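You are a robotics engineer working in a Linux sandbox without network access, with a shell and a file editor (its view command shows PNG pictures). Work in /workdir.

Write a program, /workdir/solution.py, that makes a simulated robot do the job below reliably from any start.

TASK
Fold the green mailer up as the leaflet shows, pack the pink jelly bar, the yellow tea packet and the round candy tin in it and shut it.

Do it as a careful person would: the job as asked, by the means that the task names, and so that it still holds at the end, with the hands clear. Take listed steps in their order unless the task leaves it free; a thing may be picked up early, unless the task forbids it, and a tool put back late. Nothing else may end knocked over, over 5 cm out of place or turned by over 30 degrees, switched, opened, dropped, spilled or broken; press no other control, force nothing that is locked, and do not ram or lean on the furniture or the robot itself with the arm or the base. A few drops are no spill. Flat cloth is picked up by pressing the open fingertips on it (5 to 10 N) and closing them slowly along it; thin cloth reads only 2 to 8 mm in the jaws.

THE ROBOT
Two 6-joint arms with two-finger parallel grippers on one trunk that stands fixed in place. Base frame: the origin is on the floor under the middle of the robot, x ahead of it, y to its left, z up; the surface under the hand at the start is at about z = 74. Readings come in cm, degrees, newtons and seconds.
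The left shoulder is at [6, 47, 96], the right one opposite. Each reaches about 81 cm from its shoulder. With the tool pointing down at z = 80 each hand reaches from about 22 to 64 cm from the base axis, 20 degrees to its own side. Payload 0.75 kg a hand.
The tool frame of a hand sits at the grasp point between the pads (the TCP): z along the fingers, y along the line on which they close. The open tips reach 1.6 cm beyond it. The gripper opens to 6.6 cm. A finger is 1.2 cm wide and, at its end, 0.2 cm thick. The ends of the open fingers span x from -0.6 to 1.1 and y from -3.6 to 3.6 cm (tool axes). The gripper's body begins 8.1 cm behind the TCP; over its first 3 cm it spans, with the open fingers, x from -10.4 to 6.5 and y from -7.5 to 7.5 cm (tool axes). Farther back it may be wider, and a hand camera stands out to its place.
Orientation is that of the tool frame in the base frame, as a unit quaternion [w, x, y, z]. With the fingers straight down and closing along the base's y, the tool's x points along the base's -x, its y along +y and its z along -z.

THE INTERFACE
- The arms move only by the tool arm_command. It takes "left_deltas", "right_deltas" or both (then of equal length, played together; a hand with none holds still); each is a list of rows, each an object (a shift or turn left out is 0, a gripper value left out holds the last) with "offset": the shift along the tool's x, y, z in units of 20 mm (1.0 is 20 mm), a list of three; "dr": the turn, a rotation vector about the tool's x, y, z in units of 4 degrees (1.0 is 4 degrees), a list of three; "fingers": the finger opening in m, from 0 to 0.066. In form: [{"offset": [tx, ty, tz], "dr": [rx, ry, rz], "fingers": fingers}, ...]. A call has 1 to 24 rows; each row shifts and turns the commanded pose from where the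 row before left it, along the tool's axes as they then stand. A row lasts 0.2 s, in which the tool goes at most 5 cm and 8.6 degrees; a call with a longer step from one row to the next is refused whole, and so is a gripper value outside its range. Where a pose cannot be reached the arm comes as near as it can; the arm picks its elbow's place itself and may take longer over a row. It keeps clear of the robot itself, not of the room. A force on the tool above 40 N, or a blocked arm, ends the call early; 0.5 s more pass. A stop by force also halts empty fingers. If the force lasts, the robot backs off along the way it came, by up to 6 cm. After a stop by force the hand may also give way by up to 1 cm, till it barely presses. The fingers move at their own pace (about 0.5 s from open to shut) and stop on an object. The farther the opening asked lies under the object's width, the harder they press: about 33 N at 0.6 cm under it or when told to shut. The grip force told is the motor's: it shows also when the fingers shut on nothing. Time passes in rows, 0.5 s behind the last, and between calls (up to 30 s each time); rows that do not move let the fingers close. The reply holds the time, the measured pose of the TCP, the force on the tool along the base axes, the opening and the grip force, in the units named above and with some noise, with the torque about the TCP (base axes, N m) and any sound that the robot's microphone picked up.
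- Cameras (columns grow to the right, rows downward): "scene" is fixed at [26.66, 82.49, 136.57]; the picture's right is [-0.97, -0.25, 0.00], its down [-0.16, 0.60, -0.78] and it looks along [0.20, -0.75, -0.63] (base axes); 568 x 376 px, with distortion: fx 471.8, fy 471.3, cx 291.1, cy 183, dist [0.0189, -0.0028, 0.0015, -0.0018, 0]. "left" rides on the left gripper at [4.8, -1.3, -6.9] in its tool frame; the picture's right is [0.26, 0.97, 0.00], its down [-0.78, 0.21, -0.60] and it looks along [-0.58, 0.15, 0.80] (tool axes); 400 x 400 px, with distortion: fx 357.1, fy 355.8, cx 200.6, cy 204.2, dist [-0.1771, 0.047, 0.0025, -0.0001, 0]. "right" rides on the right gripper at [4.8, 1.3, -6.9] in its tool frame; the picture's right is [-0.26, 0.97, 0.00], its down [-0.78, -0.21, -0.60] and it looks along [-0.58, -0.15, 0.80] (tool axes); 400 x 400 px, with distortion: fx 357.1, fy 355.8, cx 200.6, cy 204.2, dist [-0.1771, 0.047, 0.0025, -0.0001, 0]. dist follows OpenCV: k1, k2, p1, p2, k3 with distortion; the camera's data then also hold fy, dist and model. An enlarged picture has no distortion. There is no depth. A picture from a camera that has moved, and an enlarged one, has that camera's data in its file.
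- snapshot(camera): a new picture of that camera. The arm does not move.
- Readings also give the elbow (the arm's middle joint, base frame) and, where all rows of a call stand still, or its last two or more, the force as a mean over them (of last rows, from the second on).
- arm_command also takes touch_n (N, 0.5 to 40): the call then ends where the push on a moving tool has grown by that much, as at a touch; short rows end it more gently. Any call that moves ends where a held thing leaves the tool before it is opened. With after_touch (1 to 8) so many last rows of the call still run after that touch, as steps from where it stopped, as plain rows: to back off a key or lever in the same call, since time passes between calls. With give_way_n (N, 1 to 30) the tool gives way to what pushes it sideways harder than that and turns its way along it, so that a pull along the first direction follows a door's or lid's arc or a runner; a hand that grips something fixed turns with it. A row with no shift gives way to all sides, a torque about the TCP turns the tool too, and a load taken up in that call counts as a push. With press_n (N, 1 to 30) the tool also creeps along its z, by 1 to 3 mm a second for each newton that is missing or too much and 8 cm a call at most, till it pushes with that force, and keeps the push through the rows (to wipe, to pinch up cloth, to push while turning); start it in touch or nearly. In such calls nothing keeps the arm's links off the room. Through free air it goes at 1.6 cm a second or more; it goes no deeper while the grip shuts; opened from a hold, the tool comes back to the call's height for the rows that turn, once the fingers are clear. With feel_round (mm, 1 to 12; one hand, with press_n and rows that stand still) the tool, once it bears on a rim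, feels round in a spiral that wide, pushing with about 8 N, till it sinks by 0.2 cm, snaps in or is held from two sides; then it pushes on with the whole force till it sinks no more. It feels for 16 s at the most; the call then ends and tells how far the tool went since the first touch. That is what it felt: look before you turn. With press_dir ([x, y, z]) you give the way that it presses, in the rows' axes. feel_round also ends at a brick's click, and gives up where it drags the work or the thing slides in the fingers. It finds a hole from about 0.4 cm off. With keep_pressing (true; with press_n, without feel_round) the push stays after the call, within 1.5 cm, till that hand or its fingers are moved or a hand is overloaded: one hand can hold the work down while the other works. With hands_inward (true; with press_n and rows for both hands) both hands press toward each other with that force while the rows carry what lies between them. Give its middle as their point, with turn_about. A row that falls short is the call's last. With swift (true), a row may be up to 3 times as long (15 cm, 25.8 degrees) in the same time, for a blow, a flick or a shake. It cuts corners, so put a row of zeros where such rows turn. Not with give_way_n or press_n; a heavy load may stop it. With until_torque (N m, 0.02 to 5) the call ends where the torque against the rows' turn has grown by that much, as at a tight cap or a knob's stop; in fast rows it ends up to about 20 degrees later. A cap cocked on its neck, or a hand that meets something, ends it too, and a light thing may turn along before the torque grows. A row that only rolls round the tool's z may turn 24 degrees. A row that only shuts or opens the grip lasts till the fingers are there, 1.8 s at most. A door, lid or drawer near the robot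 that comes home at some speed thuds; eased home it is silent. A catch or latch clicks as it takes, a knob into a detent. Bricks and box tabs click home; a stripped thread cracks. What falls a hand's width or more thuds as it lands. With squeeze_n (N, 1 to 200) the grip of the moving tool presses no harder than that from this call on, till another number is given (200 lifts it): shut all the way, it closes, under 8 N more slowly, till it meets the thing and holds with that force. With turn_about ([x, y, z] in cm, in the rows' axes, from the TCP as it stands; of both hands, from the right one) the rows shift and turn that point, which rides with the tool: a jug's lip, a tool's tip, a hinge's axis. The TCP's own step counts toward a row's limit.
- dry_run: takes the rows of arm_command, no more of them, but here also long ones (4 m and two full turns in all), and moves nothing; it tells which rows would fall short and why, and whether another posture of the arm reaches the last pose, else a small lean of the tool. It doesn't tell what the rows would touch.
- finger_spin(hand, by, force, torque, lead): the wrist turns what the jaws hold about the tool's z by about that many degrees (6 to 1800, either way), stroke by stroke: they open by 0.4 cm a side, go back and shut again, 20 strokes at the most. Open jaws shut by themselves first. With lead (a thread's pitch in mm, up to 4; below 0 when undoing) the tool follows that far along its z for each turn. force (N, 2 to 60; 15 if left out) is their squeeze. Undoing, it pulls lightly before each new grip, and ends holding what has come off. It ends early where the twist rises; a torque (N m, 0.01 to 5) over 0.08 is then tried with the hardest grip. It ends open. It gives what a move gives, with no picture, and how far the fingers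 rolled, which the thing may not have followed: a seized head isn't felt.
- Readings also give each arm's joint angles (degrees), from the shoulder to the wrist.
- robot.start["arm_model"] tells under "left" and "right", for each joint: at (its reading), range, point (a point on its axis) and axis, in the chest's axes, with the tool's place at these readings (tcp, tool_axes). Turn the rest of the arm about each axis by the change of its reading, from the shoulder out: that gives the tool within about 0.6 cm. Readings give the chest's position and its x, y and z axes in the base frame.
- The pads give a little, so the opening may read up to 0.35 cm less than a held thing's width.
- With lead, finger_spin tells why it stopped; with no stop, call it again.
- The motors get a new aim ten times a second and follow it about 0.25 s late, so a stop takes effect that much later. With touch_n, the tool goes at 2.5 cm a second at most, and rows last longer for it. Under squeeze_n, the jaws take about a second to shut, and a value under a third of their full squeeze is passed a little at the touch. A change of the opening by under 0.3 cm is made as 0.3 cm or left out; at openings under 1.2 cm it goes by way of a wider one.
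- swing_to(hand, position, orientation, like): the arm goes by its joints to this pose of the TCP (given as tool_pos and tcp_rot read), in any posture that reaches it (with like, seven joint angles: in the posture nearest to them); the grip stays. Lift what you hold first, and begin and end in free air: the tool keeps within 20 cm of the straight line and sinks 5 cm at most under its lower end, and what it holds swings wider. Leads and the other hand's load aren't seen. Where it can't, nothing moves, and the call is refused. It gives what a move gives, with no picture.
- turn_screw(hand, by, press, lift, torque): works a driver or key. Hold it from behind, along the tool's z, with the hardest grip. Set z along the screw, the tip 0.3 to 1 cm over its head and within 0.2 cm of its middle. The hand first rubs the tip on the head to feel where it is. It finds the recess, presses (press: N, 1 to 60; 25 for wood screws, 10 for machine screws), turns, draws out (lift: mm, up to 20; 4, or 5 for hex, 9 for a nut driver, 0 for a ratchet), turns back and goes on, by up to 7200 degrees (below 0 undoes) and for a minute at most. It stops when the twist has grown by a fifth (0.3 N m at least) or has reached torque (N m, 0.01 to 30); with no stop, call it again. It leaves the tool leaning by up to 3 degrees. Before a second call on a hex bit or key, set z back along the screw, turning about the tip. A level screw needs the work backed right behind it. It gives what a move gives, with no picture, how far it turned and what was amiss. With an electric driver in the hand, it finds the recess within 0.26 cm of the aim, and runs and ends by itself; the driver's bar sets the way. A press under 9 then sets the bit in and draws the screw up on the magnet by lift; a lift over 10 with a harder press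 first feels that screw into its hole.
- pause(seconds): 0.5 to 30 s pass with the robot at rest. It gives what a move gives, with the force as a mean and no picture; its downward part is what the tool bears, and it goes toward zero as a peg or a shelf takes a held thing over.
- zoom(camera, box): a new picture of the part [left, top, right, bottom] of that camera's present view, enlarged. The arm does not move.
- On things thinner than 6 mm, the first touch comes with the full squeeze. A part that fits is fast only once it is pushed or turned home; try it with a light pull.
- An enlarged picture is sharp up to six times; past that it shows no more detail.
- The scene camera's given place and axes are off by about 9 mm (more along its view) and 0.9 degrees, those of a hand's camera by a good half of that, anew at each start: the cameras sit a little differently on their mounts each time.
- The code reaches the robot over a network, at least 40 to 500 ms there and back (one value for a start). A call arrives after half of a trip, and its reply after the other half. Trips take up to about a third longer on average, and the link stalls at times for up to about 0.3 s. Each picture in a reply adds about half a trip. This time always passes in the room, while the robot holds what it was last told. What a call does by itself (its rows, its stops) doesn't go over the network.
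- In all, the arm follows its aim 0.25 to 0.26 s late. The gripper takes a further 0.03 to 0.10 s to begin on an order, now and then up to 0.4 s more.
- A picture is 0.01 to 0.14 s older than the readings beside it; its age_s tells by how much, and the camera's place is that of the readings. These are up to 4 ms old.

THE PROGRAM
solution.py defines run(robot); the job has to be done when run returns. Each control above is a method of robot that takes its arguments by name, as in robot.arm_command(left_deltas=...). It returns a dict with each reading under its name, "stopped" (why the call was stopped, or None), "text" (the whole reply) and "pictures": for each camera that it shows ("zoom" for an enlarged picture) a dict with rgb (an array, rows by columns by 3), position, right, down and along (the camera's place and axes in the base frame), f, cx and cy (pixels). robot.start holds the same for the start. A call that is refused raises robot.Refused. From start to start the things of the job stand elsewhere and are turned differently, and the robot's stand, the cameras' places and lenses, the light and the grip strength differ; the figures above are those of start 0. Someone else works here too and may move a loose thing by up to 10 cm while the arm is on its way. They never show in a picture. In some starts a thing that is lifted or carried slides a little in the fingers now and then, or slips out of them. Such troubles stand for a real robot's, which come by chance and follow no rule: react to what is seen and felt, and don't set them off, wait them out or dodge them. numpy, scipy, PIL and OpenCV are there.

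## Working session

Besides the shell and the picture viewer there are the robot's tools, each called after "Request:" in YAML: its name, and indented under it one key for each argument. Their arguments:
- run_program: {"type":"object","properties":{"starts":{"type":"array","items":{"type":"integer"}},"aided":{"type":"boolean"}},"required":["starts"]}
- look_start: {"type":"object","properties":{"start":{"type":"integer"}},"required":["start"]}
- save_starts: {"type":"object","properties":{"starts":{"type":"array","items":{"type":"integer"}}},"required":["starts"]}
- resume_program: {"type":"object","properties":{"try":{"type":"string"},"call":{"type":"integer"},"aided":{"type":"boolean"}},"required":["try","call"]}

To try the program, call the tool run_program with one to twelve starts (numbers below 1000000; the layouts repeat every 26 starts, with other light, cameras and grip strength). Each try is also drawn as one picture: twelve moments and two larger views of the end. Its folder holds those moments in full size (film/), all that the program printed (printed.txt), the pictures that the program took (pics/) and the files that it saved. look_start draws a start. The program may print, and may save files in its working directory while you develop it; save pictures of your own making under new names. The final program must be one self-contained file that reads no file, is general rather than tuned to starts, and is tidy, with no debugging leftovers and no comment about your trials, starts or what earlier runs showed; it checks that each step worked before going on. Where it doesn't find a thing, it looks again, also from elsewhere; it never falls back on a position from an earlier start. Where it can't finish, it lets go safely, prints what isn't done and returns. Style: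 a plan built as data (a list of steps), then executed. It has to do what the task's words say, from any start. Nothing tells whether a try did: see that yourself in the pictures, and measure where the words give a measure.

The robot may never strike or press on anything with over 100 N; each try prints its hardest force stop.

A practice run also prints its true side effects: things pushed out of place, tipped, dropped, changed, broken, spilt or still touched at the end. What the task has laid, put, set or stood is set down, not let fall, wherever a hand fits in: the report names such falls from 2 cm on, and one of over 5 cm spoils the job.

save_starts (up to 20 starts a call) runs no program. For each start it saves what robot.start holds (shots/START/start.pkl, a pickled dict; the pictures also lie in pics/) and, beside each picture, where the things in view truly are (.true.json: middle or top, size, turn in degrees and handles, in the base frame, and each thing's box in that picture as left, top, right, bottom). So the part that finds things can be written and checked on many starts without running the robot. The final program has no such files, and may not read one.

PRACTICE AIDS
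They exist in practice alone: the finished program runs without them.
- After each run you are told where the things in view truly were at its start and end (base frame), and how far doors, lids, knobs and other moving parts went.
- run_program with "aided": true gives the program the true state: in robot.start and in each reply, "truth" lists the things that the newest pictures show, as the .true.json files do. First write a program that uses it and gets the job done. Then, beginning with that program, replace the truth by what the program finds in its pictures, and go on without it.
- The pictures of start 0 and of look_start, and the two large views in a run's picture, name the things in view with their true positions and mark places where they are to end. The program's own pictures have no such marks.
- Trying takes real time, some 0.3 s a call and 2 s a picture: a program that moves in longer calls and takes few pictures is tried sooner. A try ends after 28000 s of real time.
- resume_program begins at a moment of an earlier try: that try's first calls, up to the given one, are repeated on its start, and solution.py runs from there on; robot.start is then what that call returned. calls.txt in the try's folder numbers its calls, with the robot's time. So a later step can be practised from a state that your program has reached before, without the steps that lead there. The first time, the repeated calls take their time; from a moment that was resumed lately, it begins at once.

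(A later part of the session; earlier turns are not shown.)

```bash
cd /workdir && cat src/arm.py src/model.py
```

```text
from contextlib import suppress
from copy import copy
from functools import lru_cache
from itertools import combinations, product

import cv2
import numpy as np
from scipy.ndimage import map_coordinates
from scipy.optimize import least_squares, minimize
from scipy.spatial import ConvexHull, KDTree
from scipy.spatial.transform import Rotation

HANDS = ("left", "right")
TABLE_Z = 74.0
UP = np.array([0.0, 0.0, 1.0])


def unit(v):
    v = np.asarray(v, float)
    return v / np.linalg.norm(v)


def rot(vector):
    return cv2.Rodrigues(np.asarray(vector, float))[0]


def rotvec(matrix):
    return Rotation.from_matrix(matrix).as_rotvec()


def rx(a):
    c, s = np.cos(a), np.sin(a)
    return np.array([[1, 0, 0], [0, c, -s], [0, s, c]])


def ry(a):
    c, s = np.cos(a), np.sin(a)
    return np.array([[c, 0, s], [0, 1, 0], [-s, 0, c]])


def rz(a):
    c, s = np.cos(a), np.sin(a)
    return np.array([[c, -s, 0], [s, c, 0], [0, 0, 1]])


def frame(R=np.eye(3), p=(0, 0, 0)):
    T = np.eye(4)
    T[:3, :3], T[:3, 3] = R, p
    return T


def inverse(T):
    return frame(T[:3, :3].T, -T[:3, :3].T @ T[:3, 3])


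def apply(T, points):
    return np.asarray(points, float) @ T[:3, :3].T + T[:3, 3]


def blend(A, B, t):
    turn = rotvec(A[:3, :3].T @ B[:3, :3])
    return frame(A[:3, :3] @ rot(turn * t), A[:3, 3] + (B[:3, 3] - A[:3, 3]) * t)


def gap(A, B):
    """Distance (cm) and angle (degrees) between two poses."""
    cosine = (np.trace(A[:3, :3].T @ B[:3, :3]) - 1) / 2
    return np.linalg.norm(A[:3, 3] - B[:3, 3]), np.degrees(np.arccos(np.clip(cosine, -1, 1)))


class Kinematics:
    """One arm's joints (radians), in the sense of the right arm; the left arm is its mirror image."""

    FLANGE = ry(np.pi / 2)
    STIFFNESS = np.array([150, 265, 227, 30, 37, 10.4])

    def __init__(self, hand, start):
        model = start["arm_model"][hand]
        points = np.array(model["point"])
        self.sense = np.array([-1, 1, 1, -1, 1, -1] if hand == "left" else [1] * 6)
        self.shoulder = points[1] + np.round(start["chest position"], 1)
        upper = points[3] - points[1]
        self.upper = np.linalg.norm(upper)
        self.kink = np.arctan2(np.hypot(*upper[:2]), upper[2]) - np.radians(model["at"][1])
        self.fore = np.linalg.norm(points[5] - points[3])
        self.wrist = np.linalg.norm(np.array(model["tcp"]) - points[5])
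        self.limits = np.radians(np.delete(model["range"], 2, axis=0))

    def joints(self, reading):
        return np.radians(np.delete(reading, 2)) * self.sense

    def links(self, q):
        """The elbow, the wrist's centre and the tool's pose."""
        base = rz(q[0])
        elbow = self.shoulder + base @ ry(q[1] + self.kink) @ UP * self.upper
        fore = base @ ry(q[1] + q[2] - np.pi / 2)
        wrist = elbow + fore[:, 0] * self.fore
        hand = fore @ rx(q[3]) @ ry(q[4]) @ rx(q[5])
        return elbow, wrist, frame(hand @ self.FLANGE, wrist + hand[:, 0] * self.wrist)

    def pose(self, q):
        return self.links(q)[2]

    def give(self, q, point, force):
        """How far the soft joints' aims must lie ahead for the tool to push with this force at this point."""
        local = apply(inverse(self.pose(q)), point)
        levers = np.array([apply(self.pose(q + 1e-4 * step), local) - point for step in np.eye(6)]) / 1e-4
        return levers @ force / 100 / self.STIFFNESS

    def solve_all(self, poses):
        """For tool poses (elbow up, wrist bent down): the joints, and how far (cm) each is within reach."""
        w = poses[..., :3, 3] - poses[..., :3, 2] * self.wrist - self.shoulder
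        spare = self.upper + self.fore - np.linalg.norm(w, axis=-1)
        reach = np.clip(self.upper + self.fore - spare, 15, self.upper + self.fore - 1e-6)
        inner = np.arccos((self.upper ** 2 + reach ** 2 - self.fore ** 2) / (2 * self.upper * reach))
        q0 = np.arctan2(w[..., 1], w[..., 0])
        q1 = np.arctan2(np.hypot(w[..., 0], w[..., 1]), w[..., 2]) - inner - self.kink
        q2 = np.arccos((reach ** 2 - self.upper ** 2 - self.fore ** 2) / (2 * self.upper * self.fore)) + self.kink
        c0, s0, c, s = np.cos(q0), np.sin(q0), np.sin(q1 + q2), -np.cos(q1 + q2)
        fore = np.stack([c0 * c, s0 * c, -s, -s0, c0, 0 * c, c0 * s, s0 * s, c], axis=-1).reshape(*q0.shape, 3, 3)
        M = fore @ poses[..., :3, :3] @ self.FLANGE.T
        return np.stack([q0, q1, q2, np.arctan2(M[..., 1, 0], -M[..., 2, 0]), np.arccos(np.clip(M[..., 0, 0], -1, 1)),
                         np.arctan2(M[..., 0, 1], M[..., 0, 2])], axis=-1), spare

    def solve(self, pose):
        """The joints for one pose, or None out of reach."""
        q, spare = self.solve_all(pose)
        return q if spare > 0.05 else None


# The mailer's frame: origin on the table under the middle of its floor, x toward the lid, y to the left.
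CARD = 0.3


def mirrored(half):
    return half + [(x, -y) for x, y in reversed(half)]


def mailer_panels():
    """name -> (parent, a point of the crease, the direction away from it, outline) in the flat blank."""
    notch = [(-10.95 + np.cos(a), np.sin(a)) for a in np.linspace(np.pi / 2, 0.2, 5)]
    corner = [(23.9 + 2 * np.cos(a), 4.7 + 2 * np.sin(a)) for a in np.linspace(0, np.pi / 2, 6)]
    ear = [(5.35, 8.0), (10.55, 8.0), (10.4, 10.2), (8.95, 12.5), (5.75, 12.5), (5.35, 12.1)]
    wing = [(11.15, 7.2), (20.0, 7.2), (18.3, 11.85), (15.2, 11.85), (13.6, 10.85), (12.3, 9.7), (11.5, 8.5)]
    panels = {
        "floor": (None, (0, 0), (0, 0), mirrored([(5.15, 8.33), (-5.15, 8.33)])),
        "front": ("floor", (-5.15, 0), (-1, 0), mirrored([(-5.15, 8.0), (-10.95, 8.0)] + notch)),
        "back": ("floor", (5.15, 0), (1, 0), mirrored([(10.95, 8.0), (5.15, 8.0)])),
        "lid": ("back", (10.95, 0), (1, 0), mirrored([(20.8, 7.2), (10.95, 7.2)])),
        "flap": ("lid", (20.8, 0), (1, 0), mirrored(corner + [(20.8, 6.7)])),
    }
    for side, s in (("left", 1), ("right", -1)):
        for name, parent, crease, outline in (
                ("front ear", "front", 8.0, [(-x, y) for x, y in ear]),
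                ("back ear", "back", 8.0, ear),
                ("wing", "lid", 7.2, wing),
                ("outer", "floor", 8.33, [(-5.2, 8.33), (5.2, 8.33), (5.2, 14.13), (-5.2, 14.13)]),
                ("top", side + " outer", 14.13, [(-4.8, 14.13), (4.8, 14.13), (4.8, 14.79), (-4.8, 14.79)]),
                ("inner", side + " top", 14.79, [(-4.8, 14.79), (4.8, 14.79), (4.5, 20.44), (-4.5, 20.44)])):
            panels[f"{side} {name}"] = (parent, (0, s * crease), (0, s), [(x, s * y) for x, y in outline])
    return panels


PANELS = mailer_panels()
NAMES = list(PANELS)
SLOTS = [[(x, s * y) for x, y in ((-1.1, 7.44), (1.1, 7.44), (1.1, 7.92), (-1.1, 7.92))] for s in (1, -1)]
GRID, GRID_ORIGIN = 40, np.array([-12.0, -22.0])


def panel_chart():
    """The flat blank as a raster of panel numbers (-1: no card)."""
    chart = np.full((44 * GRID, 40 * GRID), -1, np.int16)
    shapes = [(PANELS[name][3], k) for k, name in enumerate(NAMES)] + [(slot, -1) for slot in SLOTS]
    for outline, number in shapes:
        cv2.fillPoly(chart, [np.round((np.array(outline) - GRID_ORIGIN) * GRID).astype(np.int32)], number)
    return chart


CHART = panel_chart()


def panel_at(xy):
    x, y = (np.clip((xy[..., k] - GRID_ORIGIN[k]) * GRID + 0.5, 0, CHART.shape[1 - k] - 1).astype(int) for k in (0, 1))
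    return CHART[y, x]


def edge_samples(spacing=0.35):
    """Points on the blank's cut edges: panel number, place, outward direction."""
    found = []
    for outline, number in [(PANELS[name][3], k) for k, name in enumerate(NAMES)] + [(slot, 0) for slot in SLOTS]:
        corners = np.array(outline)
        for a, b in zip(corners, np.roll(corners, -1, axis=0)):
            count = int(round(np.linalg.norm(b - a) / spacing))
            for t in (np.arange(count) + 0.5) / max(count, 1):
                point, normal = a + (b - a) * t, unit([b[1] - a[1], a[0] - b[0]])
                for outward in (normal, -normal):
                    if panel_at(point + 0.07 * outward) < 0 and panel_at(point - 0.07 * outward) == number:
                        found.append([number, *point, *outward])
    found = np.array(found)
    return found[:, 0].astype(int), found[:, 1:3], found[:, 3:5]


EDGE_PANEL, EDGE_POINT, EDGE_OUT = edge_samples()


def panel_frames(folds, base=np.eye(4)):
    """For each panel, the transform from the flat blank to its place with these folds (degrees)."""
    frames = {"floor": base}
    for name, (parent, crease, away, _) in PANELS.items():
        if parent:
            R = rot(np.array([away[1], -away[0], 0.0]) * np.radians(folds.get(name, 0.0)))
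            pivot = np.array([*crease, CARD / 2])
            frames[name] = frames[parent] @ frame(R, pivot - R @ pivot)
    return frames


def cast(frames, origin, rays):
    """For each ray: how far (in ray lengths) it goes before it meets card, and whether that is a green face."""
    T = np.array([frames[name] for name in NAMES])
    eye, way = np.einsum("pij,pi->pj", T[:, :3, :3], origin - T[:, :3, 3]), rays @ T[:, :3, :3]
    levels = np.where(eye[:, 2] > CARD / 2, *np.linspace((CARD, 0), (0, CARD), 4).T[..., None])
    t = (levels - eye[:, 2])[..., None] / np.where(np.abs(way[..., 2]) < 1e-6, 1e-6, way[..., 2])
    hit = (t > 0) & (panel_at(eye[:, None, :2] + t[..., None] * way[..., :2]) == np.arange(len(T))[:, None])
    depth = np.where(hit, t, np.inf).min(axis=1)
    return depth.min(axis=0), np.isfinite(depth[0]) & (depth.argmin(axis=0) == 0)


def cuboid(x, y, z):
    return np.array([[a, b, c] for a in x for b in y for c in z], float)


ITEMS = {"jelly bar": (8.0, 3.4, 1.8), "tea packet": (6.6, 4.4, 1.8), "candy tin": (5.0, 5.0, 1.8)}
BOARD = (12.0, 25.0, 0.9)


def block(size):
    return cuboid(*np.outer(size[:2], (-0.5, 0.5)), (0, size[2]))


TIP = np.array([0.25, 0.0, 1.7])


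def hand_hulls(hand, opening):
    """The gripper as convex parts (corner points in the tool's frame)."""
    half = opening / 2
    sections = [(TIP[2], (-0.35, 0.85), (0.0, 0.2)), (-3.6, (-2.3, 2.0), (0.4, 2.45)), (-5.3, (-2.9, 2.6), (0.55, 2.55)),
                (-7.0, (-1.9, 1.9), (0.6, 2.55))]
    finger = np.vstack([cuboid(x, (half + y[0], half + y[1]), [z]) for z, x, y in sections])
    side = -1.4 if hand == "left" else 1.4
    return [finger, finger * [1, -1, 1], cuboid((-2, 2), (-7.5, 7.5), (-6.9, -9.5)),
            cuboid((-3.6, 3.3), (-3, 3), (-8.3, -20)), cuboid((2, 6.5), (side - 1.2, side + 1.2), (-6.5, -8.8)),
            np.vstack([cuboid([x], (-2.2, 2.2), [z]) for x, z in ((-10.2, -8.1), (-11.7, -10.6), (-7.5, -13), (-3.6, -12.5), (-6.3, -10))])]


def hull_planes(points):
    return np.unique(ConvexHull(points).equations.round(4), axis=0)


def wire(points, spacing=1.0):
    """Points along the edges of a convex body."""
    edges = {tuple(sorted(pair)) for face in ConvexHull(points).simplices for pair in combinations(face, 2)}
    return np.vstack([np.linspace(points[a], points[b], int(np.linalg.norm(points[a] - points[b]) / spacing) + 2)
                      for a, b in edges])


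@lru_cache(None)
def hand_shape(hand, opening):
    """The gripper's parts as planes, its corners, and points on its edges."""
    hulls = hand_hulls(hand, opening)
    return [hull_planes(hull) for hull in hulls], np.vstack(hulls), np.vstack([wire(hull, 1.5) for hull in hulls])


def card_points(spacing=0.8):
    grid = np.stack(np.meshgrid(np.arange(-11, 26, spacing), np.arange(-21, 21, spacing)), axis=-1).reshape(-1, 2)
    flat = np.vstack([grid, EDGE_POINT[::2] - 0.1 * EDGE_OUT[::2]])
    return {name: np.insert(flat[panel_at(flat) == k], 2, CARD / 2, axis=1) for k, name in enumerate(NAMES)}


CARD_POINTS = card_points()
```

```bash
cd /workdir && cat src/motion.py src/cell.py
```

```text
class Trouble(Exception):
    """A step did not work and cannot be repeated."""


class Stopped(Trouble):
    """A move was cut short."""


def off_body(hand, pose, opening, margin=0.0):
    x, _, z = apply(pose, hand_shape(hand, np.ceil(opening))[2]).T
    return not np.any((x < 17.8 + margin) & (z < 83.8 + margin))


class Arm:
    """Keeps track of one arm's commanded pose and aims past each joint's friction and sag."""

    def __init__(self, hand, start):
        self.hand = hand
        self.kin = Kinematics(hand, start)
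        self.trim = np.zeros((2, 6))
        self.way = np.zeros(6)
        self.offset = np.zeros(6)
        self.read(start)
        self.aim = self.pose.copy()
        self.opening = 6.6
        self.goal = None
        self.unsure = True

    def read(self, reply):
        w, x, y, z = reply[self.hand + "_tcp_rot"]
        self.pose = frame(Rotation.from_quat([x, y, z, w]).as_matrix(), reply[self.hand + "_tool_pos"])
        self.q = self.kin.joints(reply[self.hand + "_joint angles"])
        solved = self.kin.solve(self.pose)
        if solved is not None and np.abs(solved - self.q).max() < np.radians(0.4):
            self.q = (self.q + 2 * solved) / 3
        self.width = reply[self.hand + "_gripper_width"]
        self.grip = reply[self.hand + "_gripper_force"]
        self.force = np.array(reply[self.hand + "_force"])

    def lose(self):
        """After a stop the commanded pose is only roughly known."""
        self.aim, self.goal, self.unsure = self.kin.pose(self.q + self.lead(self.q, 0) / 2), None, True

    @property
    def true(self):
        return self.kin.pose(self.q + self.offset)

    def solve(self, pose):
        q = self.kin.solve(pose)
        return None if q is None else q - self.offset

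    def allows(self, q, opening):
        """Whether the robot takes an aim for these true joint angles: in range and clear of its own body."""
        if q is None or np.any(np.abs(np.degrees(q - self.offset))[[1, 3, 4, 5]] > [69, 170, 120, 170]):
            return False
        return off_body(self.hand, self.kin.pose(q - self.offset), opening, 0.6)

    def lead(self, q, way):
        """How far the command must lie ahead of the joints for them to move this way (0: to rest)."""
        reach = np.hypot(*(self.kin.links(q)[1] - self.kin.shoulder)[:2])
        rising = np.radians([0.2, -0.15, 0.12, 0.2, 0.2, 0.2]) + self.trim[0]
        falling = np.radians([-0.18, -0.1 - 0.044 * reach, -0.7, -0.18, -0.33, -0.22]) + self.trim[1]
        return (rising + falling) / 2 + way * (rising - falling) / 2

    def commands(self, last, path, rest):
        """Commanded poses that make the joints follow a path of joint angles."""
        aims = []
        for q in path:
            step = q - last
            moving = np.abs(step) > np.radians(0.03)
            self.way = np.where(moving, np.sign(step), self.way)
            last = np.where(moving, q, last)
            aims.append(self.kin.pose(q + self.lead(q, self.way)))
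        if rest:
            aims += [aims[-1]] * 2 + [self.kin.pose(path[-1] + self.lead(path[-1], 0.4 * self.way))]
        return aims

    def learn(self, start, goal):
        """After a move through free air: take over part of what the joints have missed."""
        for j in np.flatnonzero(np.abs(self.q - start) > np.radians(0.15)):
            miss = np.clip(goal[j] - self.q[j], -0.006, 0.006)
            self.trim[0 if self.way[j] > 0 else 1, j] += 0.3 * miss
        self.trim = np.clip(self.trim, -0.01, 0.01)

    def row(self, aim, opening):
        shift = self.aim[:3, :3].T @ (aim[:3, 3] - self.aim[:3, 3])
        turn = np.degrees(rotvec(self.aim[:3, :3].T @ aim[:3, :3]))
        self.aim = aim
        return {"offset": (shift / 2).tolist(), "dr": (turn / 4).tolist(), "fingers": float(np.clip(opening, 0, 6.6)) / 100}


class Arms:
    """Plays paths of tool poses, as the motors read them, on one or both arms."""

    def __init__(self, robot):
        self.robot = robot
        self.arm = {hand: Arm(hand, robot.start) for hand in HANDS}
        self.text = ""

    def __getitem__(self, hand):
        return self.arm[hand]

    def take(self, reply):
        for arm in self.arm.values():
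            arm.read(reply)
        self.text += reply["text"]
        return reply

    def swing(self, hand, pose):
        """Go by the joints; this also sets the commanded pose to a known value."""
        x, y, z, w = Rotation.from_matrix(pose[:3, :3]).as_quat()
        arm = self.arm[hand]
        like = np.insert(np.degrees(arm.kin.solve(pose)) * arm.kin.sense, 2, 0.0)
        self.take(self.robot.swing_to(hand=hand, position=pose[:3, 3].tolist(), orientation=[w, x, y, z],
                                      like=like.tolist()))
        arm.aim, arm.goal, arm.unsure = pose.copy(), None, False

    def settle(self, hand):
        """In free air: where the hand is not where it was sent, set its commanded pose anew."""
        arm = self.arm[hand]
        if arm.unsure or arm.goal is not None and np.any(np.array(gap(arm.kin.pose(arm.goal), arm.pose)) > (0.8, 2.5)):
            try:
                self.swing(hand, arm.kin.pose(arm.q + arm.lead(arm.q, 0)))
            except self.robot.Refused:
                arm.unsure = True
            arm.goal = arm.q

    def play(self, paths, openings=None, pushes=None, rest=True, free=False, **options):
        """Each path has one pose a row; openings (cm) are one value or one a row."""
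        count = max(len(path) for path in paths.values())
        aims, grips, joints, before = {}, {}, {}, {}
        for hand, path in paths.items():
            arm = self.arm[hand]
            joints[hand] = [arm.solve(pose) for pose in list(path) + [path[-1]] * (count - len(path))]
            if any(q is None for q in joints[hand]):
                raise Trouble(f"the {hand} hand does not reach")
            for k, (point, force) in enumerate((pushes or {}).get(hand, [])):
                if np.any(force):
                    joints[hand][k] = joints[hand][k] + arm.kin.give(joints[hand][k] + arm.offset, point, force)
            joints[hand][len(path):] = [joints[hand][len(path) - 1]] * (count - len(path))
            before[hand] = arm.q if arm.goal is None else arm.goal
            arm.goal = joints[hand][-1]
            aims[hand] = arm.commands(before[hand], joints[hand], rest)
            grip = list(np.atleast_1d((openings or {}).get(hand, arm.opening)))
            grips[hand] = grip + [grip[-1]] * (len(aims[hand]) - len(grip))
            if not all(off_body(hand, aim, width) for aim, width in zip(aims[hand], grips[hand])):
                arm.goal = None
                raise Trouble(f"the {hand} hand would meet the robot")
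            arm.opening = grip[-1]
        rows = {hand: [] for hand in paths}
        for k in range(len(next(iter(aims.values())))):
            starts = {hand: self.arm[hand].aim for hand in paths}
            parts = int(max(max(d / 4.8, a / 8.3) for d, a in (gap(starts[h], aims[h][k]) for h in paths))) + 1
            for part in range(1, parts + 1):
                for hand in paths:
                    rows[hand].append(self.arm[hand].row(blend(starts[hand], aims[hand][k], part / parts), grips[hand][k]))
        total = len(next(iter(rows.values())))
        for chunk in np.array_split(np.arange(total), (total + 23) // 24):
            deltas = {hand + "_deltas": [rows[hand][k] for k in chunk] for hand in paths}
            reply = self.take(self.robot.arm_command(**deltas, **options))
            if reply["stopped"] or "out of reach" in reply["text"]:
                slipped = "left the tool" in (reply["stopped"] or "")
                for hand in paths if slipped else HANDS:
                    self.arm[hand].lose()
                if slipped:
                    return reply
                raise Stopped(reply["stopped"] or "a hand fell short")
        if free:
            for hand in paths:
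                self.arm[hand].learn(before[hand], joints[hand][-1])
        return reply


def line(A, B, step=3.0, turn=7.0):
    """Poses from A (left out) to B, at most step cm and turn degrees apart."""
    distance, angle = gap(A, B)
    count = int(max(distance / step, angle / turn)) + 1
    return [blend(A, B, (k + 1) / count) for k in range(count)]


def tool_axes(roll, lean=(0, 0)):
    """Fingers down with the hand's camera looking along the bearing roll (degrees); lean then moves
    the wrist over by so many degrees toward x and y."""
    return rot(np.radians([-lean[1], lean[0], 0])) @ rz(np.radians(roll)) @ np.diag([-1.0, 1.0, -1.0])


# A key is one pose of a hand in the mailer's frame: the place of a fingertip (finger -1 or 1; 0 is midway between
# them), the hand's roll and lean, the opening, and the force with which the tip pushes.
POINT, ROLL, LEAN, OPENING, FINGER, PUSH = slice(0, 3), 3, slice(4, 6), 6, 7, slice(8, 11)
OPEN = 6.6


def key(point, roll=0, lean=(0, 0), opening=0, finger=0, push=(0, 0, 0)):
    return np.array([*point, roll, *lean, opening, finger, *push], float)


def moved(k, shift=(0, 0, 0), push=(0, 0, 0), opening=None):
    return key(k[POINT] + shift, k[ROLL], k[LEAN], k[OPENING] if opening is None else opening, k[FINGER], push)


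def mirror(k, side):
    return k * [1, side, 1, side, 1, side, 1, side, 1, side, 1]


def key_pose(k):
    R = tool_axes(k[ROLL], k[LEAN])
    return frame(R, k[POINT] - R @ (TIP + [0, k[FINGER] * k[OPENING] / 2, 0]))


def carried(k, T):
    """The key after a rigid motion."""
    axes = T[:3, :3] @ tool_axes(k[ROLL], k[LEAN])
    lean = np.degrees(np.arccos(min(-axes[2, 2], 1))) * unit(1e-9 - axes[:2, 2])
    rest = tool_axes(k[ROLL], lean).T @ axes
    return key(apply(T, k[POINT]), k[ROLL] - np.degrees(np.arctan2(rest[1, 0], rest[0, 0])), lean,
               k[OPENING], k[FINGER], k[PUSH])


def turned(k, point, turn):
    """The key turned about a point by a rotation vector (degrees)."""
    R = rot(np.radians(turn))
    return carried(k, frame(R, point - R @ point))


def set_on(k, level, force=0):
    """The key raised or lowered till the fingers bear on this level."""
    lowest = apply(key_pose(k), np.vstack(hand_hulls("left", k[OPENING])[:2]))[:, 2].min()
    return moved(k, (0, 0, level - lowest), (0, 0, -force))


def between(a, b, step, turn):
    count = int(max(np.linalg.norm(b[POINT] - a[POINT]) / step, gap(key_pose(a), key_pose(b))[1] / turn,
                    abs(b[ROLL] - a[ROLL]) / turn, abs(b[OPENING] - a[OPENING]) / 1.6,
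                    np.abs(b[PUSH] - a[PUSH]).max() / 6)) + 1
    return [a + (b - a) * (k + 1) / count for k in range(count)]


def standing(place):
    """The mailer's frame for a place on the table (x, y, heading)."""
    return frame(rz(np.radians(place[2])), (*place[:2], TABLE_Z))


def side_of(hand):
    return 1 if hand == "left" else -1


def other(hand):
    return HANDS[hand == "left"]


class Cell:
    """Both arms, what is known of the things on the table, and moves among them."""

    HOME = {"left": frame(tool_axes(0), (24, 52, 96)), "right": frame(tool_axes(0), (28, -30, 100))}

    def __init__(self, robot):
        self.robot = robot
        self.arms = Arms(robot)
        self.box = np.eye(4)
        self.folds = {}
        self.things = {}
        self.keys = {}
        self.load = {}
        self.idle = set(HANDS)
        self.holder = None
        self.table_x = self.leaflet_x = self.board = None

    def arm_points(self, hand):
        arm = self.arms[hand]
        elbow, wrist, pose = arm.kin.links(arm.q + arm.offset)
        forearm = np.linspace(wrist, elbow, 12)[:, None] + 4 * np.vstack([np.eye(3), -np.eye(3)])
        return np.vstack([apply(pose, hand_shape(hand, round(arm.opening))[2]), forearm.reshape(-1, 3)])

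    def card_points(self):
        frames = panel_frames(self.folds, self.box)
        return np.vstack([apply(frames[name], points) for name, points in CARD_POINTS.items()])

    def obstacles(self, hand):
        return np.vstack([self.card_points(), self.arm_points(other(hand)), *self.things.values()])

    def clearance(self, hand, pose, opening, cloud):
        planes, corners, _ = hand_shape(hand, round(2 * max(opening, self.arms[hand].width * (hand in self.load))) / 2)
        if hand in self.load:
            planes, corners = planes + [self.load[hand][0]], np.vstack([corners, self.load[hand][1]])
        local = apply(inverse(pose), cloud)
        local = local[(np.abs(local - [-2.5, 0, -9]) < [13, 11, 14]).all(axis=1)]
        x, _, z = apply(pose, corners).T
        gaps = [3.0, z.min() - TABLE_Z, (self.leaflet_x + 0.3 * (z - TABLE_Z) - x).min()]
        if len(local):
            gaps += [(local @ part[:, :3].T + part[:, 3]).max(axis=1).min() for part in planes]
        return min(gaps)

    def route(self, hand, goal, opening):
        """Joint paths through free air from where the hand is to a pose: away, across, and in."""
        arm, cloud = self.arms[hand], self.obstacles(hand)
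        ends = [arm.q + arm.offset, arm.kin.solve(goal)]
        if not arm.allows(ends[1], opening):
            raise Trouble(f"the {hand} hand does not reach")
        openings = [arm.opening, opening]

        def stretch(a, b):
            fine = [arm.kin.pose(a + (b - a) * t) for t in np.linspace(0, 1, 5)]
            count = int(4 * max(max(d / 3.8, t / 7.6) for d, t in map(gap, fine, fine[1:]))) + 1
            return list(np.linspace(a, b, count + 1)[1:])

        def free(a, b, widths, margins):
            count = 2 * len(stretch(a, b))
            for t in np.random.default_rng(0).permutation(count) + 1:
                q = a + (b - a) * t / count
                margin = margins[0] + (margins[1] - margins[0]) * t / count
                if any(not arm.allows(q, w) or self.clearance(hand, arm.kin.pose(q), w, cloud) < margin for w in widths):
                    return False
            return True

        gates = []
        for q, width in zip(ends, openings):
            pose = arm.kin.pose(q)
            near = min(self.clearance(hand, pose, width, cloud) - 0.3, 1.2)
            inward = unit((arm.kin.shoulder - pose[:3, 3]) * [1, 1, 0])
            shifts = [UP * up - pose[:3, 2] * back + inward * pull
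                      for up, back, pull in product((0, 2.5, 6, 11, 17), (0, 3, 8), (0, 6))]
            tries = [(np.linalg.norm(s), arm.kin.solve(frame(pose[:3, :3], pose[:3, 3] + s))) for s in shifts]
            gates.append([(cost, gate) for cost, gate in tries
                          if arm.allows(gate, width) and free(q, gate, [width], (min(near, 0.3), 1.2))])
        pairs = sorted(product(*gates), key=lambda pair: pair[0][0] + pair[1][0])
        for middle in ([], [arm.kin.solve(self.HOME[hand])]):
            for (_, first), (_, last) in pairs:
                stops = [first, *middle, last]
                if all(free(a, b, set(openings), (1.2, 1.2)) for a, b in zip(stops, stops[1:])):
                    away = stretch(ends[0], first) if first is not ends[0] else []
                    across = sum((stretch(a, b) for a, b in zip(stops, stops[1:])), [])
                    path = away + across + stretch(last, ends[1])
                    return [arm.kin.pose(q) for q in path], [openings[0]] * len(away) + [opening]
        raise Trouble(f"the {hand} hand finds no free way")

    def reach(self, hand, pose, opening):
        self.arms.settle(hand)
        path, openings = self.route(hand, pose, opening)
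        self.arms.play({hand: path}, {hand: openings}, free=True)

    def travel(self, hand, k):
        self.idle.discard(hand)
        self.reach(hand, self.box @ key_pose(k), k[OPENING])
        self.keys[hand] = k

    def park(self, hand):
        self.reach(hand, self.HOME[hand], OPEN)
        self.idle.add(hand)

    def make_way(self, hand, poses):
        """Park the other hand if it is idle and near any of these poses."""
        if other(hand) in self.idle:
            points = self.arm_points(other(hand))
            own = np.vstack([apply(pose, hand_shape(hand, OPEN)[2][::4]) for pose in poses])
            if KDTree(points).query(own, distance_upper_bound=5)[0].min() < 5:
                self.park(other(hand))

    def follow(self, hand, keys, step=1.5, turn=7.5, grip=None, rest=False, **options):
        """Move from the hand's last key through these, pushing as they say."""
        rows = []
        for k in keys:
            rows += between(self.keys[hand], k, step, turn)
            self.keys[hand] = k
        self.arms.play({hand: [self.box @ key_pose(k) for k in rows]},
                       {hand: [k[OPENING] for k in rows] if grip is None else grip},
                       {hand: [(apply(self.box, k[POINT]), self.box[:3, :3] @ k[PUSH]) for k in rows]}, rest, **options)

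    def regrip(self, hand):
        """Note where a gripping hand truly is on the mailer."""
        k = self.keys[hand]
        self.keys[hand] = carried(k, inverse(self.box) @ self.arms[hand].true @ inverse(key_pose(k)))
        return self.keys[hand]

    def play(self, moves):
        for hand, keys, options in moves:
            self.make_way(hand, [self.box @ key_pose(k) for k in keys])
            if options is None:
                self.travel(hand, keys[0])
            else:
                self.follow(hand, keys, **options)

    def room(self, moves, places, detail=False):
        """For each place of the mailer (x, y, heading), the least room (cm) that these moves would have."""
        boxes = np.array([standing(place) for place in places])

        def placed(points):
            x, y = (boxes[:, :2, :2] @ points[:, :2].T + places[:, :2, None]).transpose(1, 0, 2)
            return x, y, points[:, 2] + TABLE_Z

        def off_board(x, y, z):
            u, v = (np.abs(row[0] * x + row[1] * y + row[3]) for row in inverse(self.board)[:2])
            return np.minimum(np.maximum(np.maximum(u - 6, v - 12.5), z - TABLE_Z - 1),
                              np.maximum(np.maximum(u - 4, v - 11), z - TABLE_Z - 2.8)).min(axis=1)

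        frames = panel_frames(self.folds)
        x, y, z = placed(np.vstack([apply(frames[name], np.insert(PANELS[name][3], 2, 0, axis=1)) for name in NAMES]))
        rooms = {'card-body': np.maximum(x - 17.5, z - 84).min(axis=1), 'card-leaflet': (self.leaflet_x + 0.3 * (z - TABLE_Z) - x).min(axis=1) + 1,
                 'card-board': off_board(x, y, z) - 0.5, 'edge': places[:, 0] - self.table_x - 3}
        for hand in HANDS:
            arm = self.arms[hand]
            keys = []
            for mover, stops, options in moves:
                for k in stops if mover == hand else ():
                    keys += [k] if options is None or not keys else between(keys[-1], k, 6, 15)
            keys = np.array(keys)
            if not len(keys):
                continue
            poses = np.array([key_pose(k) for k in keys])
            q, spare = arm.kin.solve_all(boxes[:, None] @ poses)
            q = np.degrees(q - arm.offset)
            rooms[hand + '-reach'] = np.minimum((spare - 1) / 1.5, (68.5 - q[..., 1]) / 2).min(axis=1)
            rooms[hand + '-roll'] = (170 - np.abs(q[..., [3, 5]]).max(axis=(1, 2))) / 5
            rooms[hand + '-pitch'] = np.minimum(q[..., 4] - 8, 120 - q[..., 4]).min(axis=1) / 3
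            points = np.vstack([apply(pose, hand_shape(hand, round(k[OPENING]))[1]) for pose, k in zip(poses, keys)])
            x, y, z = placed(points[points[:, 2] < 14])
            rooms[hand + '-body'] = np.maximum(x - 18.4, z - 84.4).min(axis=1)
            rooms[hand + '-leaflet'] = (self.leaflet_x + 0.3 * (z - TABLE_Z) - x).min(axis=1)
            rooms[hand + '-board'] = off_board(x, y, z)
            pressing = keys[keys[:, PUSH][:, 2] < 0]
            if len(pressing):
                rooms[hand + '-edge'] = placed(pressing[:, POINT])[0].min(axis=1) - self.table_x + 1
        return rooms if detail else np.min(list(rooms.values()), axis=0)

    def place(self):
        return np.array([*self.box[:2, 3], np.degrees(np.arctan2(self.box[1, 0], self.box[0, 0]))])

    def slide(self, place):
        """Press the flat blank with a fingertip of each hand and draw it to a place."""
        start = self.place()
        places = np.linspace(start, place, int(np.linalg.norm((place - start) / [1.2, 1.2, 4])) + 2)
        for step in places[1:-1]:
            x = apply(standing((0, 0, step[2])), np.vstack(list(CARD_POINTS.values())))[:, 0]
            step[0] = min(max(step[0], 17.5 - x.min()), self.leaflet_x + 0.3 - x.max())
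        paths = {}
        for hand, side, lean in (("left", 1, 10), ("right", -1, 30)):
            arm = self.arms[hand]
            for x, y in ((0, 11), (3, 11), (8, 10), (0, 17), (15, 6)):
                k = set_on(key((0, 0, 0), 0, (5, side * lean)), CARD)
                points = np.array([apply(standing(step), (x, side * y, 0)) for step in places])
                points += 0.03 * (points - points[0])
                poses = [frame(p=point) @ key_pose(k) for point in points]
                if points[:, 0].min() > self.table_x + 1.5 and all(arm.allows(arm.kin.solve(pose), 0) for pose in poses):
                    paths[hand] = poses, points
                    break
            else:
                raise Trouble(f"the {hand} hand finds no place to draw the mailer by")
        for hand, (poses, _) in paths.items():
            self.make_way(hand, poses[:1])
            self.idle.discard(hand)
            self.reach(hand, frame(p=2 * UP) @ poses[0], 0)
        hands = list(paths)

        def go(rows, forces):
            self.arms.play(rows, None, {hand: [(apply(pose, TIP), force) for pose, force in zip(rows[hand], forces[hand])]
                                        for hand in hands}, rest=False)

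        go({hand: [frame(p=UP) @ paths[hand][0][0]] + [paths[hand][0][0]] * 4 for hand in hands},
           {hand: np.outer((0, 0, 5, 9, 9), -UP) for hand in hands})
        rows = {hand: paths[hand][0][1:] for hand in hands}
        pulls = {hand: [4 * unit(step + 1e-6) - 9 * UP for step in np.diff(paths[hand][1], axis=0)] for hand in hands}
        for _ in range(3):
            go(rows, pulls)
            misses = {hand: (apply(paths[hand][0][-1], TIP) - apply(self.arms[hand].true, TIP)) * [1, 1, 0] for hand in hands}
            if max(map(np.linalg.norm, misses.values())) < 0.4:
                break
            rows = {hand: [frame(p=misses[hand]) @ rows[hand][-1]] * 3 for hand in hands}
            pulls = {hand: pulls[hand][-1:] * 3 for hand in hands}
        go({hand: [frame(p=up * UP) @ self.arms[hand].true for up in (0, 0, 1, 2)] for hand in hands},
           {hand: np.outer((6, 0, 0, 0), -UP) for hand in hands})
        self.box = standing(place)

    def drag(self, place, followed=False):
        """Draw the mailer to a place with the hand that grips it; the other hand may keep its place on it."""
        start = self.place()
        places = np.linspace(start, place, int(np.linalg.norm((place - start) / [1.5, 1.5, 5])) + 2)
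        paths = {hand: [standing(step) @ key_pose(moved(self.keys[hand], 0.3 * UP)) for step in places]
                 + [standing(place) @ key_pose(self.keys[hand])] for hand in (HANDS if followed else [self.holder])}
        self.make_way(self.holder, paths[self.holder])
        self.arms.play(paths)
        self.box = standing(place)

    def spot(self, moves, headings=range(-50, 61, 10), enough=1.5):
        """The mailer's present place if these moves have enough room there, else a better one near it."""
        here = self.place()
        if min(headings) - 4 < here[2] < max(headings) + 4 and self.room(moves, here[None])[0] >= enough:
            return here
        places = np.array(list(product(np.arange(26, 53, 2.0), np.arange(-6, 31, 3.0), headings)))
        places = places[self.room(moves[:1], places) > -2]
        for _ in range(2):
            if min(headings) - 4 < here[2] < max(headings) + 4:
                places = np.vstack([here, places])
            effort = np.linalg.norm((places - here) / [1, 1, 4], axis=1)
            worth = np.minimum(self.room(moves, places), 3) - 0.03 * effort - 0.3 * (effort > 0)
            best = places[np.argsort(-worth)[:4]]
            places = (best[:, None] + list(product((-1, 0, 1), (-1.5, 0, 1.5), (-4, 0, 4)))).reshape(-1, 3)
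        return best[0]
```

```bash
cd /workdir && cat src/ops.py
```

```text
# A move is (hand, keys, options). With options None the hand travels through free air to its one key.
def cos(a):
    return np.cos(np.radians(a))


def sin(a):
    return np.sin(np.radians(a))


def to(hand, k):
    return hand, [k], None


def along(hand, keys, **options):
    return hand, list(keys), options


def holding(hand, k, force, moves):
    """These moves, while a fingertip presses the card down."""
    k = set_on(k, k[POINT][2] + CARD, force)
    return [to(hand, moved(k, 2 * UP)), along(hand, [moved(k), k], step=0.8, rest=True), *moves,
            along(hand, [moved(k), moved(k, 2.2 * UP)], step=1.0)]


def on_wall(end, radius, angle, y, off=0.0):
    """A point by the front (end -1) or back (end 1) wall, off cm outside its plane."""
    return end * (5.15 + radius * cos(angle) + off * sin(angle)), y, CARD / 2 + radius * sin(angle) - off * cos(angle)


def flick_front(push, down):
    """Set a fingertip on the table before the front wall, push against its edge and take it up along its arc."""
    def at(angle, out=0.0, push=0, down=0):
        radial = np.array([-cos(angle), 0, sin(angle)])
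        k = set_on(key((-5.15 + 0.3 * min(angle / 30, 1), -6.3, 0), 90, (-3, -28), OPEN, 1), 0)
        return moved(k, (5.9 + out) * radial, -radial * push - UP * down)

    return [to("right", moved(at(0, 0.8), 1.3 * UP)),
            along("right", [at(0, 0.8, 0, down), at(0, 0, 2, down), at(0, 0, push, down), at(0, 0, push, down)], step=0.5),
            *[along("right", [at(a, 0, push) for a in arc]) for arc in (range(0, 16, 5), range(20, 36, 5), range(40, 66, 5))],
            along("right", [at(65, 1.2), at(40, 2)])]


def crease_front():
    def at(radius, angle, back=-6, opening=3.5):
        return key(on_wall(-1, radius, angle, -5), 90, (back, -36), opening, 1)

    return [to("right", at(7, 12, -3, OPEN)),
            along("right", [at(5.4, 14, -3, OPEN), at(4.6, 32, -8, OPEN), at(4.2, 55, -10, OPEN), at(4.2, 90, -8, 5)], step=1.2),
            along("right", [at(4.4, a) for a in (104, 119, 134, 149, 153)], step=1.2),
            along("right", [at(4.7, 130), at(5.2, 95), at(8, 80)], step=2)]


def about_front(k, angle):
    """The key turned inward about the front wall's crease."""
    return turned(k, (-5.15, 0, CARD / 2), (0, angle, 0))


def front_grip(hand, y, wall):
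    return about_front(mirror(key((-5.15, y, 2.8), -90, (0, 35)), side_of(hand)), wall - 90)


def side_grip(hand):
    return mirror(key((-0.8, 8.0, 4.0), 180, (-38, 0)), side_of(hand))


def drawn_back(k, distance, opening):
    return moved(k, -distance * key_pose(k)[:3, 2], opening=opening)


def pinch(hand, k):
    return [to(hand, drawn_back(k, 5.5, 3.8)), along(hand, [moved(k, opening=3.8), moved(k, opening=2), k, k], rest=True)]


def let_go(hand, k):
    return [along(hand, [k, moved(k, opening=3.4), drawn_back(k, 5.5, 3.4)])]


def lid_key(a, y=4.8, radius=11.8):
    return key(on_wall(1, radius, a, y), max(18 - a * 1.05, -92), (-15 + min(a, 60) * 0.25, 53 + min(a, 40) * 0.35), OPEN, 1)


def under_lid(grip):
    at = lid_key
    raised = turned(turned(grip, (25.9, 0, 0), (0, 9, 0)), (25.9, -6, 0), (4, 0, 0))
    return [to("left", moved(at(0, 14), 1.5 * UP)), along("right", [raised]),
            along("left", [at(1.5, 14), at(1.5, 9), at(2)]), along("right", [grip])]


def raise_back():
    at = lid_key
    return [along("left", [at(a) for a in (8, 18, 32, 48)], step=2), along("left", [at(a) for a in (63, 75, 85, 93)], step=2),
            along("left", [at(a, 4) for a in (75, 55, 40)] + [at(38, 15)], step=3)]


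def lay_back(rest):
    def at(a, y=3.8):
        return lid_key(a, y, 12.8)

    return [to("left", at(rest - 14, 15)), along("left", [at(rest - 14), at(rest + 5)], step=2),
            along("left", [at(a) for a in np.linspace(rest + 5, 105, 5)[1:]] + [lid_key(120)], step=2),
            along("left", [lid_key(132), lid_key(141)], step=2)]


def back_key(angle, force=0):
    slant = (180 - angle) / 2
    return key(on_wall(1, 4.8, angle, -4.5, 0.15), 0, (5, -32), push=(-force * sin(slant), 0, -force * cos(slant)))


def ease_back():
    return [along("left", [lid_key(a) for a in (125, 105, 88, 74)] + [lid_key(74, 15)], step=3)]


HOLD_FLAT = key((3, -4.5, 0), 0, (12, 32))
HOLD_FRONT = key((3.7, 3, 0), 0, (15, 32))
HOLD_BACK = key((-1, -2.5, 0), 180, (-12, -38))
HOLD_STRIP = key((0, -15.5, 0), 90, (0, -42), OPEN)


def fold_in(hand, place, start, spare):
    """Sweep a panel inward with one finger, and squeeze it against the panel that it hangs on till the fingers are
    spare cm apart. place(angle, depth, reach, opening) gives the key for a fingertip so far from their crease."""
    def at(angle, radius, behind=None):
        depth = radius * sin(angle) - 0.2 * cos(angle)
        return place(angle, depth, radius * cos(angle) + 0.6 * sin(angle), 0 if behind is None else depth + 0.15 + behind)

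    shut = place(180, spare / 2 + 0.2, -2.8, spare)
    return [to(hand, at(start - 28, 5.4)),
            along(hand, [at(a, 3.4) for a in np.linspace(start - 24, 68, 5)], step=1.2),
            along(hand, [at(72, 3.3, 1.2), at(100, 3.2, 0.9), at(125, 3.1, 0.5)], step=1.2),
            along(hand, [at(150, 2.9, 0.1)] + [shut] * 4, step=1.2),
            along(hand, [at(140, 3.0, 0.8), at(100, 3.3, 1.2), at(65, 5.3, 1.2)], step=2)]


def from_side(hand, end, hinge, heights, leans, pivot, tilt):
    """For fold_in on an upright crease of a panel that stands at the front (end -1) or back (end 1),
    tilted outward about a pivot this high."""
    def place(angle, depth, reach, opening):
        height, lean = (np.interp(angle, (70, 165), ends) for ends in (heights, leans))
        k = key((end * (5.15 - depth), hinge + reach, height), -90, (0, lean), opening, -end)
        return mirror(turned(k, (end * 5.15, 0, pivot), (0, end * tilt, 0)), side_of(hand))

    return place


def fold_ear(hand, end, wall, start=0):
    return fold_in(hand, from_side(hand, end, 8.0, (1.8, 2.8), (42, 57), CARD / 2, 90 - wall), start, 0.85)


def fold_wing(hand, lid, start=42):
    return fold_in(hand, from_side(hand, 1, 7.2, (10.6, 11.3), (62, 70), 5.95, -lid), start, 0)


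def bend_wing(hand, lid, start=0, most=88):
    def at(angle, opening=0, away=0):
        k = drawn_back(key((5.15, 7.2 + 2.9, 5.95 + 5.9), -90, (0, 46)), away, opening)
        k = turned(turned(k, (5.15, 7.2, 0), (0, 0, angle)), (5.15, 0, 5.95), (0, -lid, 0))
        return mirror(k, side_of(hand))

    back = 0.56 * most - 6
    return [to(hand, at(start, 5, 4.5)), along(hand, [at(start, 5), at(start, 2), at(start), at(start)], rest=True),
            along(hand, [at(a) for a in np.linspace(start, most, 8)[1:]]),
            along(hand, [at(a) for a in np.linspace(most, back, 4)[1:]] + [at(back, 3), at(back, 3, 4.5)], step=2)]


def rock(hand, grip, side, top=55):
    def at(angle):
        return turned(moved(grip, -0.2 * UP * (angle > 0)), (0, side * 8.33, 0), (-side * angle, 0, 0))

    return [along(hand, [at(a) for a in np.linspace(0, top, 7)[1:]], step=2), along(hand, [at(a) for a in np.linspace(top, 0, 5)[1:]], step=3)]


def strip_key(hand, y, z, lean, roll, opening=0, push=0):
    """The inner finger's tip by a side wall."""
    return mirror(key((-0.6, y, z), roll, (-4 - (roll + 174) / 15, lean), opening, 1, (0, 0, -push)), side_of(hand))


def astride(hand, y, z, outer_z, outer_y=8.45, push=0):
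    lean = np.degrees(np.arctan2(z - outer_z, outer_y - y))
    return strip_key(hand, y, z, lean, -172 + 0.6 * lean, np.hypot(z - outer_z, outer_y - y), push)


def raise_strip(hand):
    def at(angle, radius, lean):
        return strip_key(hand, 8.33 + radius * cos(angle), 0.15 + radius * sin(angle), lean, -174 + 1.8 * lean)

    return [to(hand, at(7, 14, 40)),
            along(hand, [at(8, 10.5, 40), at(25, 10, 42), at(45, 9.8, 40), at(65, 9.6, 35), at(85, 9.6, 28)], step=2)]


def roll_strip(hand):
    def at(angle, radius, lean, opening=0):
        return strip_key(hand, 8.0 + radius * cos(angle), 5.95 + radius * sin(angle), lean, -174 + 1.8 * lean, opening)

    return [along(hand, [at(110, 3.8, 24), at(135, 4.0, 15, 3), astride(hand, 4.2, 7.8, 7.0, 10.7),
                         astride(hand, 3.7, 6.4, 5.0, 9.9), astride(hand, 3.6, 5.8, 4.7, 8.6)], step=1.2),
            along(hand, [astride(hand, 3.7, 4.8, 4.1), astride(hand, 4.0, 3.6, 3.3), astride(hand, 4.5, 2.5, 2.5),
                         astride(hand, 5.2, 1.5, 1.7)], step=0.8)]


def close_strip(hand):
    return [along(hand, [astride(hand, 6.0, 1.7, 1.9), astride(hand, 6.8, 2.1, 2.2, 8.4), astride(hand, 7.5, 2.6, 2.6, 8.2),
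                         astride(hand, 7.5, 2.8, 2.8, 8.2)], step=0.6)]


def seat_tab(hand, opening=0.8):
    def at(z, push):
        return astride(hand, 7.9 - opening / 2, z, z, 7.9 + opening / 2, push)

    return [along(hand, [at(3.4, 0)] * 2), along(hand, [at(2.2, 8), at(1.4, 10)], step=0.4)]


def leave_strip(hand):
    return [along(hand, [astride(hand, 6.4, 2.6, 2.6, 9.6), astride(hand, 6.4, 8, 8, 9.6)], step=2)]


def on_lid(angle, s, y, off=0.0):
    """A point s cm from the lid's crease and off cm outside its plane; the lid stands upright at angle 0."""
    return 5.15 - s * sin(angle) + off * cos(angle), y, 5.95 + s * cos(angle) + off * sin(angle)


def open_lid(hand, start=0, end=-50):
    def at(angle, off=-0.4):
        return mirror(key(on_lid(angle, 8, 4.5, off), -130, (-30 - 0.3 * angle, 42)), side_of(hand))

    return [to(hand, at(start, -2.5)), along(hand, [at(a) for a in np.linspace(start, end, 5)], step=2),
            along(hand, [at(end / 2), at(0, -1)], step=3)]


def on_flap(lid, flap, d, y, off=0.0):
    x, _, z = on_lid(lid, 9.85, y)
    return x - d * sin(lid + flap) + off * cos(lid + flap), y, z + d * cos(lid + flap) + off * sin(lid + flap)


def fold_flap(hand, lid, most=112):
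    def at(angle, y=4.2, opening=0):
        k = key((5.15, y, 5.95 + 9.85 + 2.8), 90, (0, 82), opening)
        k = turned(turned(k, (5.15, 0, 5.95 + 9.85), (0, -angle, 0)), (5.15, 0, 5.95), (0, -lid, 0))
        return mirror(k, side_of(hand))

    back = 0.56 * most - 6
    return [to(hand, at(0, 9.5, 5)), along(hand, [at(0, opening=5), at(0, opening=2), at(0), at(0)], rest=True),
            along(hand, [at(a) for a in np.linspace(0, most, 9)[1:]]),
            along(hand, [at(a) for a in np.linspace(most, back, 4)[1:]] + [at(back, opening=3), at(back, 9.5, 3)], step=2)]


def lid_grip(hand, lid, flap, d=3.2, s=6.6, off=0.15):
    """One fingertip on the flap, d cm from their crease, and the other on the lid."""
    front, back = np.array(on_flap(lid, flap, d, 0.5, off)), np.array(on_lid(lid, s, 0.5, off))
    x, _, z = back - front
    k = key(back, -90, (0, 20), np.hypot(x, z), 1)
    return mirror(turned(k, back, (0, -np.degrees(np.arctan2(z, x)), 0)), side_of(hand))


def tip_lid(hand, lid, flap, most=124):
    def at(*place):
        return lid_grip(hand, *place)

    return [to(hand, at(lid, flap, 3.0, 8.0, 1.3)),
            along(hand, [at(lid, flap, 3.2, 7.8), at(lid + 14, flap + 8, 3.2, 7.4), at(14, 85, 3.2, 6.8)], step=1.0),
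            along(hand, [at(20, 105), at(24, most), at(25, most)], step=1.0)]


def shut_lid(hand, most=124):
    def at(*place):
        return lid_grip(hand, *place)

    return [along(hand, [at(a, most) for a in (34, 42, 50)], step=1.0), along(hand, [at(58, most), at(66, most)], step=0.8)]


def press_lid(hand):
    def at(angle, s, pitch, opening, off=0.15, push=0):
        point = on_lid(angle, s, 0.5, off)
        return mirror(turned(key(point, -90, (0, 20), opening, 1, (0, 0, -push)), point, (0, -pitch, 0)), side_of(hand))

    return [along(hand, [at(69, 6.6, 24, 3.9), at(72, 6.8, 8, 5)], step=0.8),
            along(hand, [at(80, 7, -4, 5.5), at(90, 7, -8, 5.5, push=4), at(93, 7, -8, 5.5, push=8)], step=0.6),
            along(hand, [at(90, 7, -8, 5.5), at(90, 7, -8, 5.5, 4)], step=0.8)]


def item_key(x, y, z, opening):
    return key((x, y, z + 0.4), 180, (-22, 0), opening)


def put_in(size, y, level):
    """Lower a held thing into the mailer, slide it up to the back wall and let go."""
    def at(x, z, opening=0):
        return item_key(x, y, level + z, opening)

    x, wide = min(4.2 - size[0] / 2, 1.0), size[1] + 0.6
    last = x + (1.1 if size[0] > 7 else 0)
    return [to("right", at(x, 8.5 - level)), along("right", [at(x, 3), at(x, 0.6), at(last, 0.4), at(last, -0.1)], step=1.2, rest=True),
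            along("right", [at(last, -0.1, wide)], grip=wide), along("right", [at(x, 8.5 - level, wide)], step=2.5, squeeze_n=200)]
```

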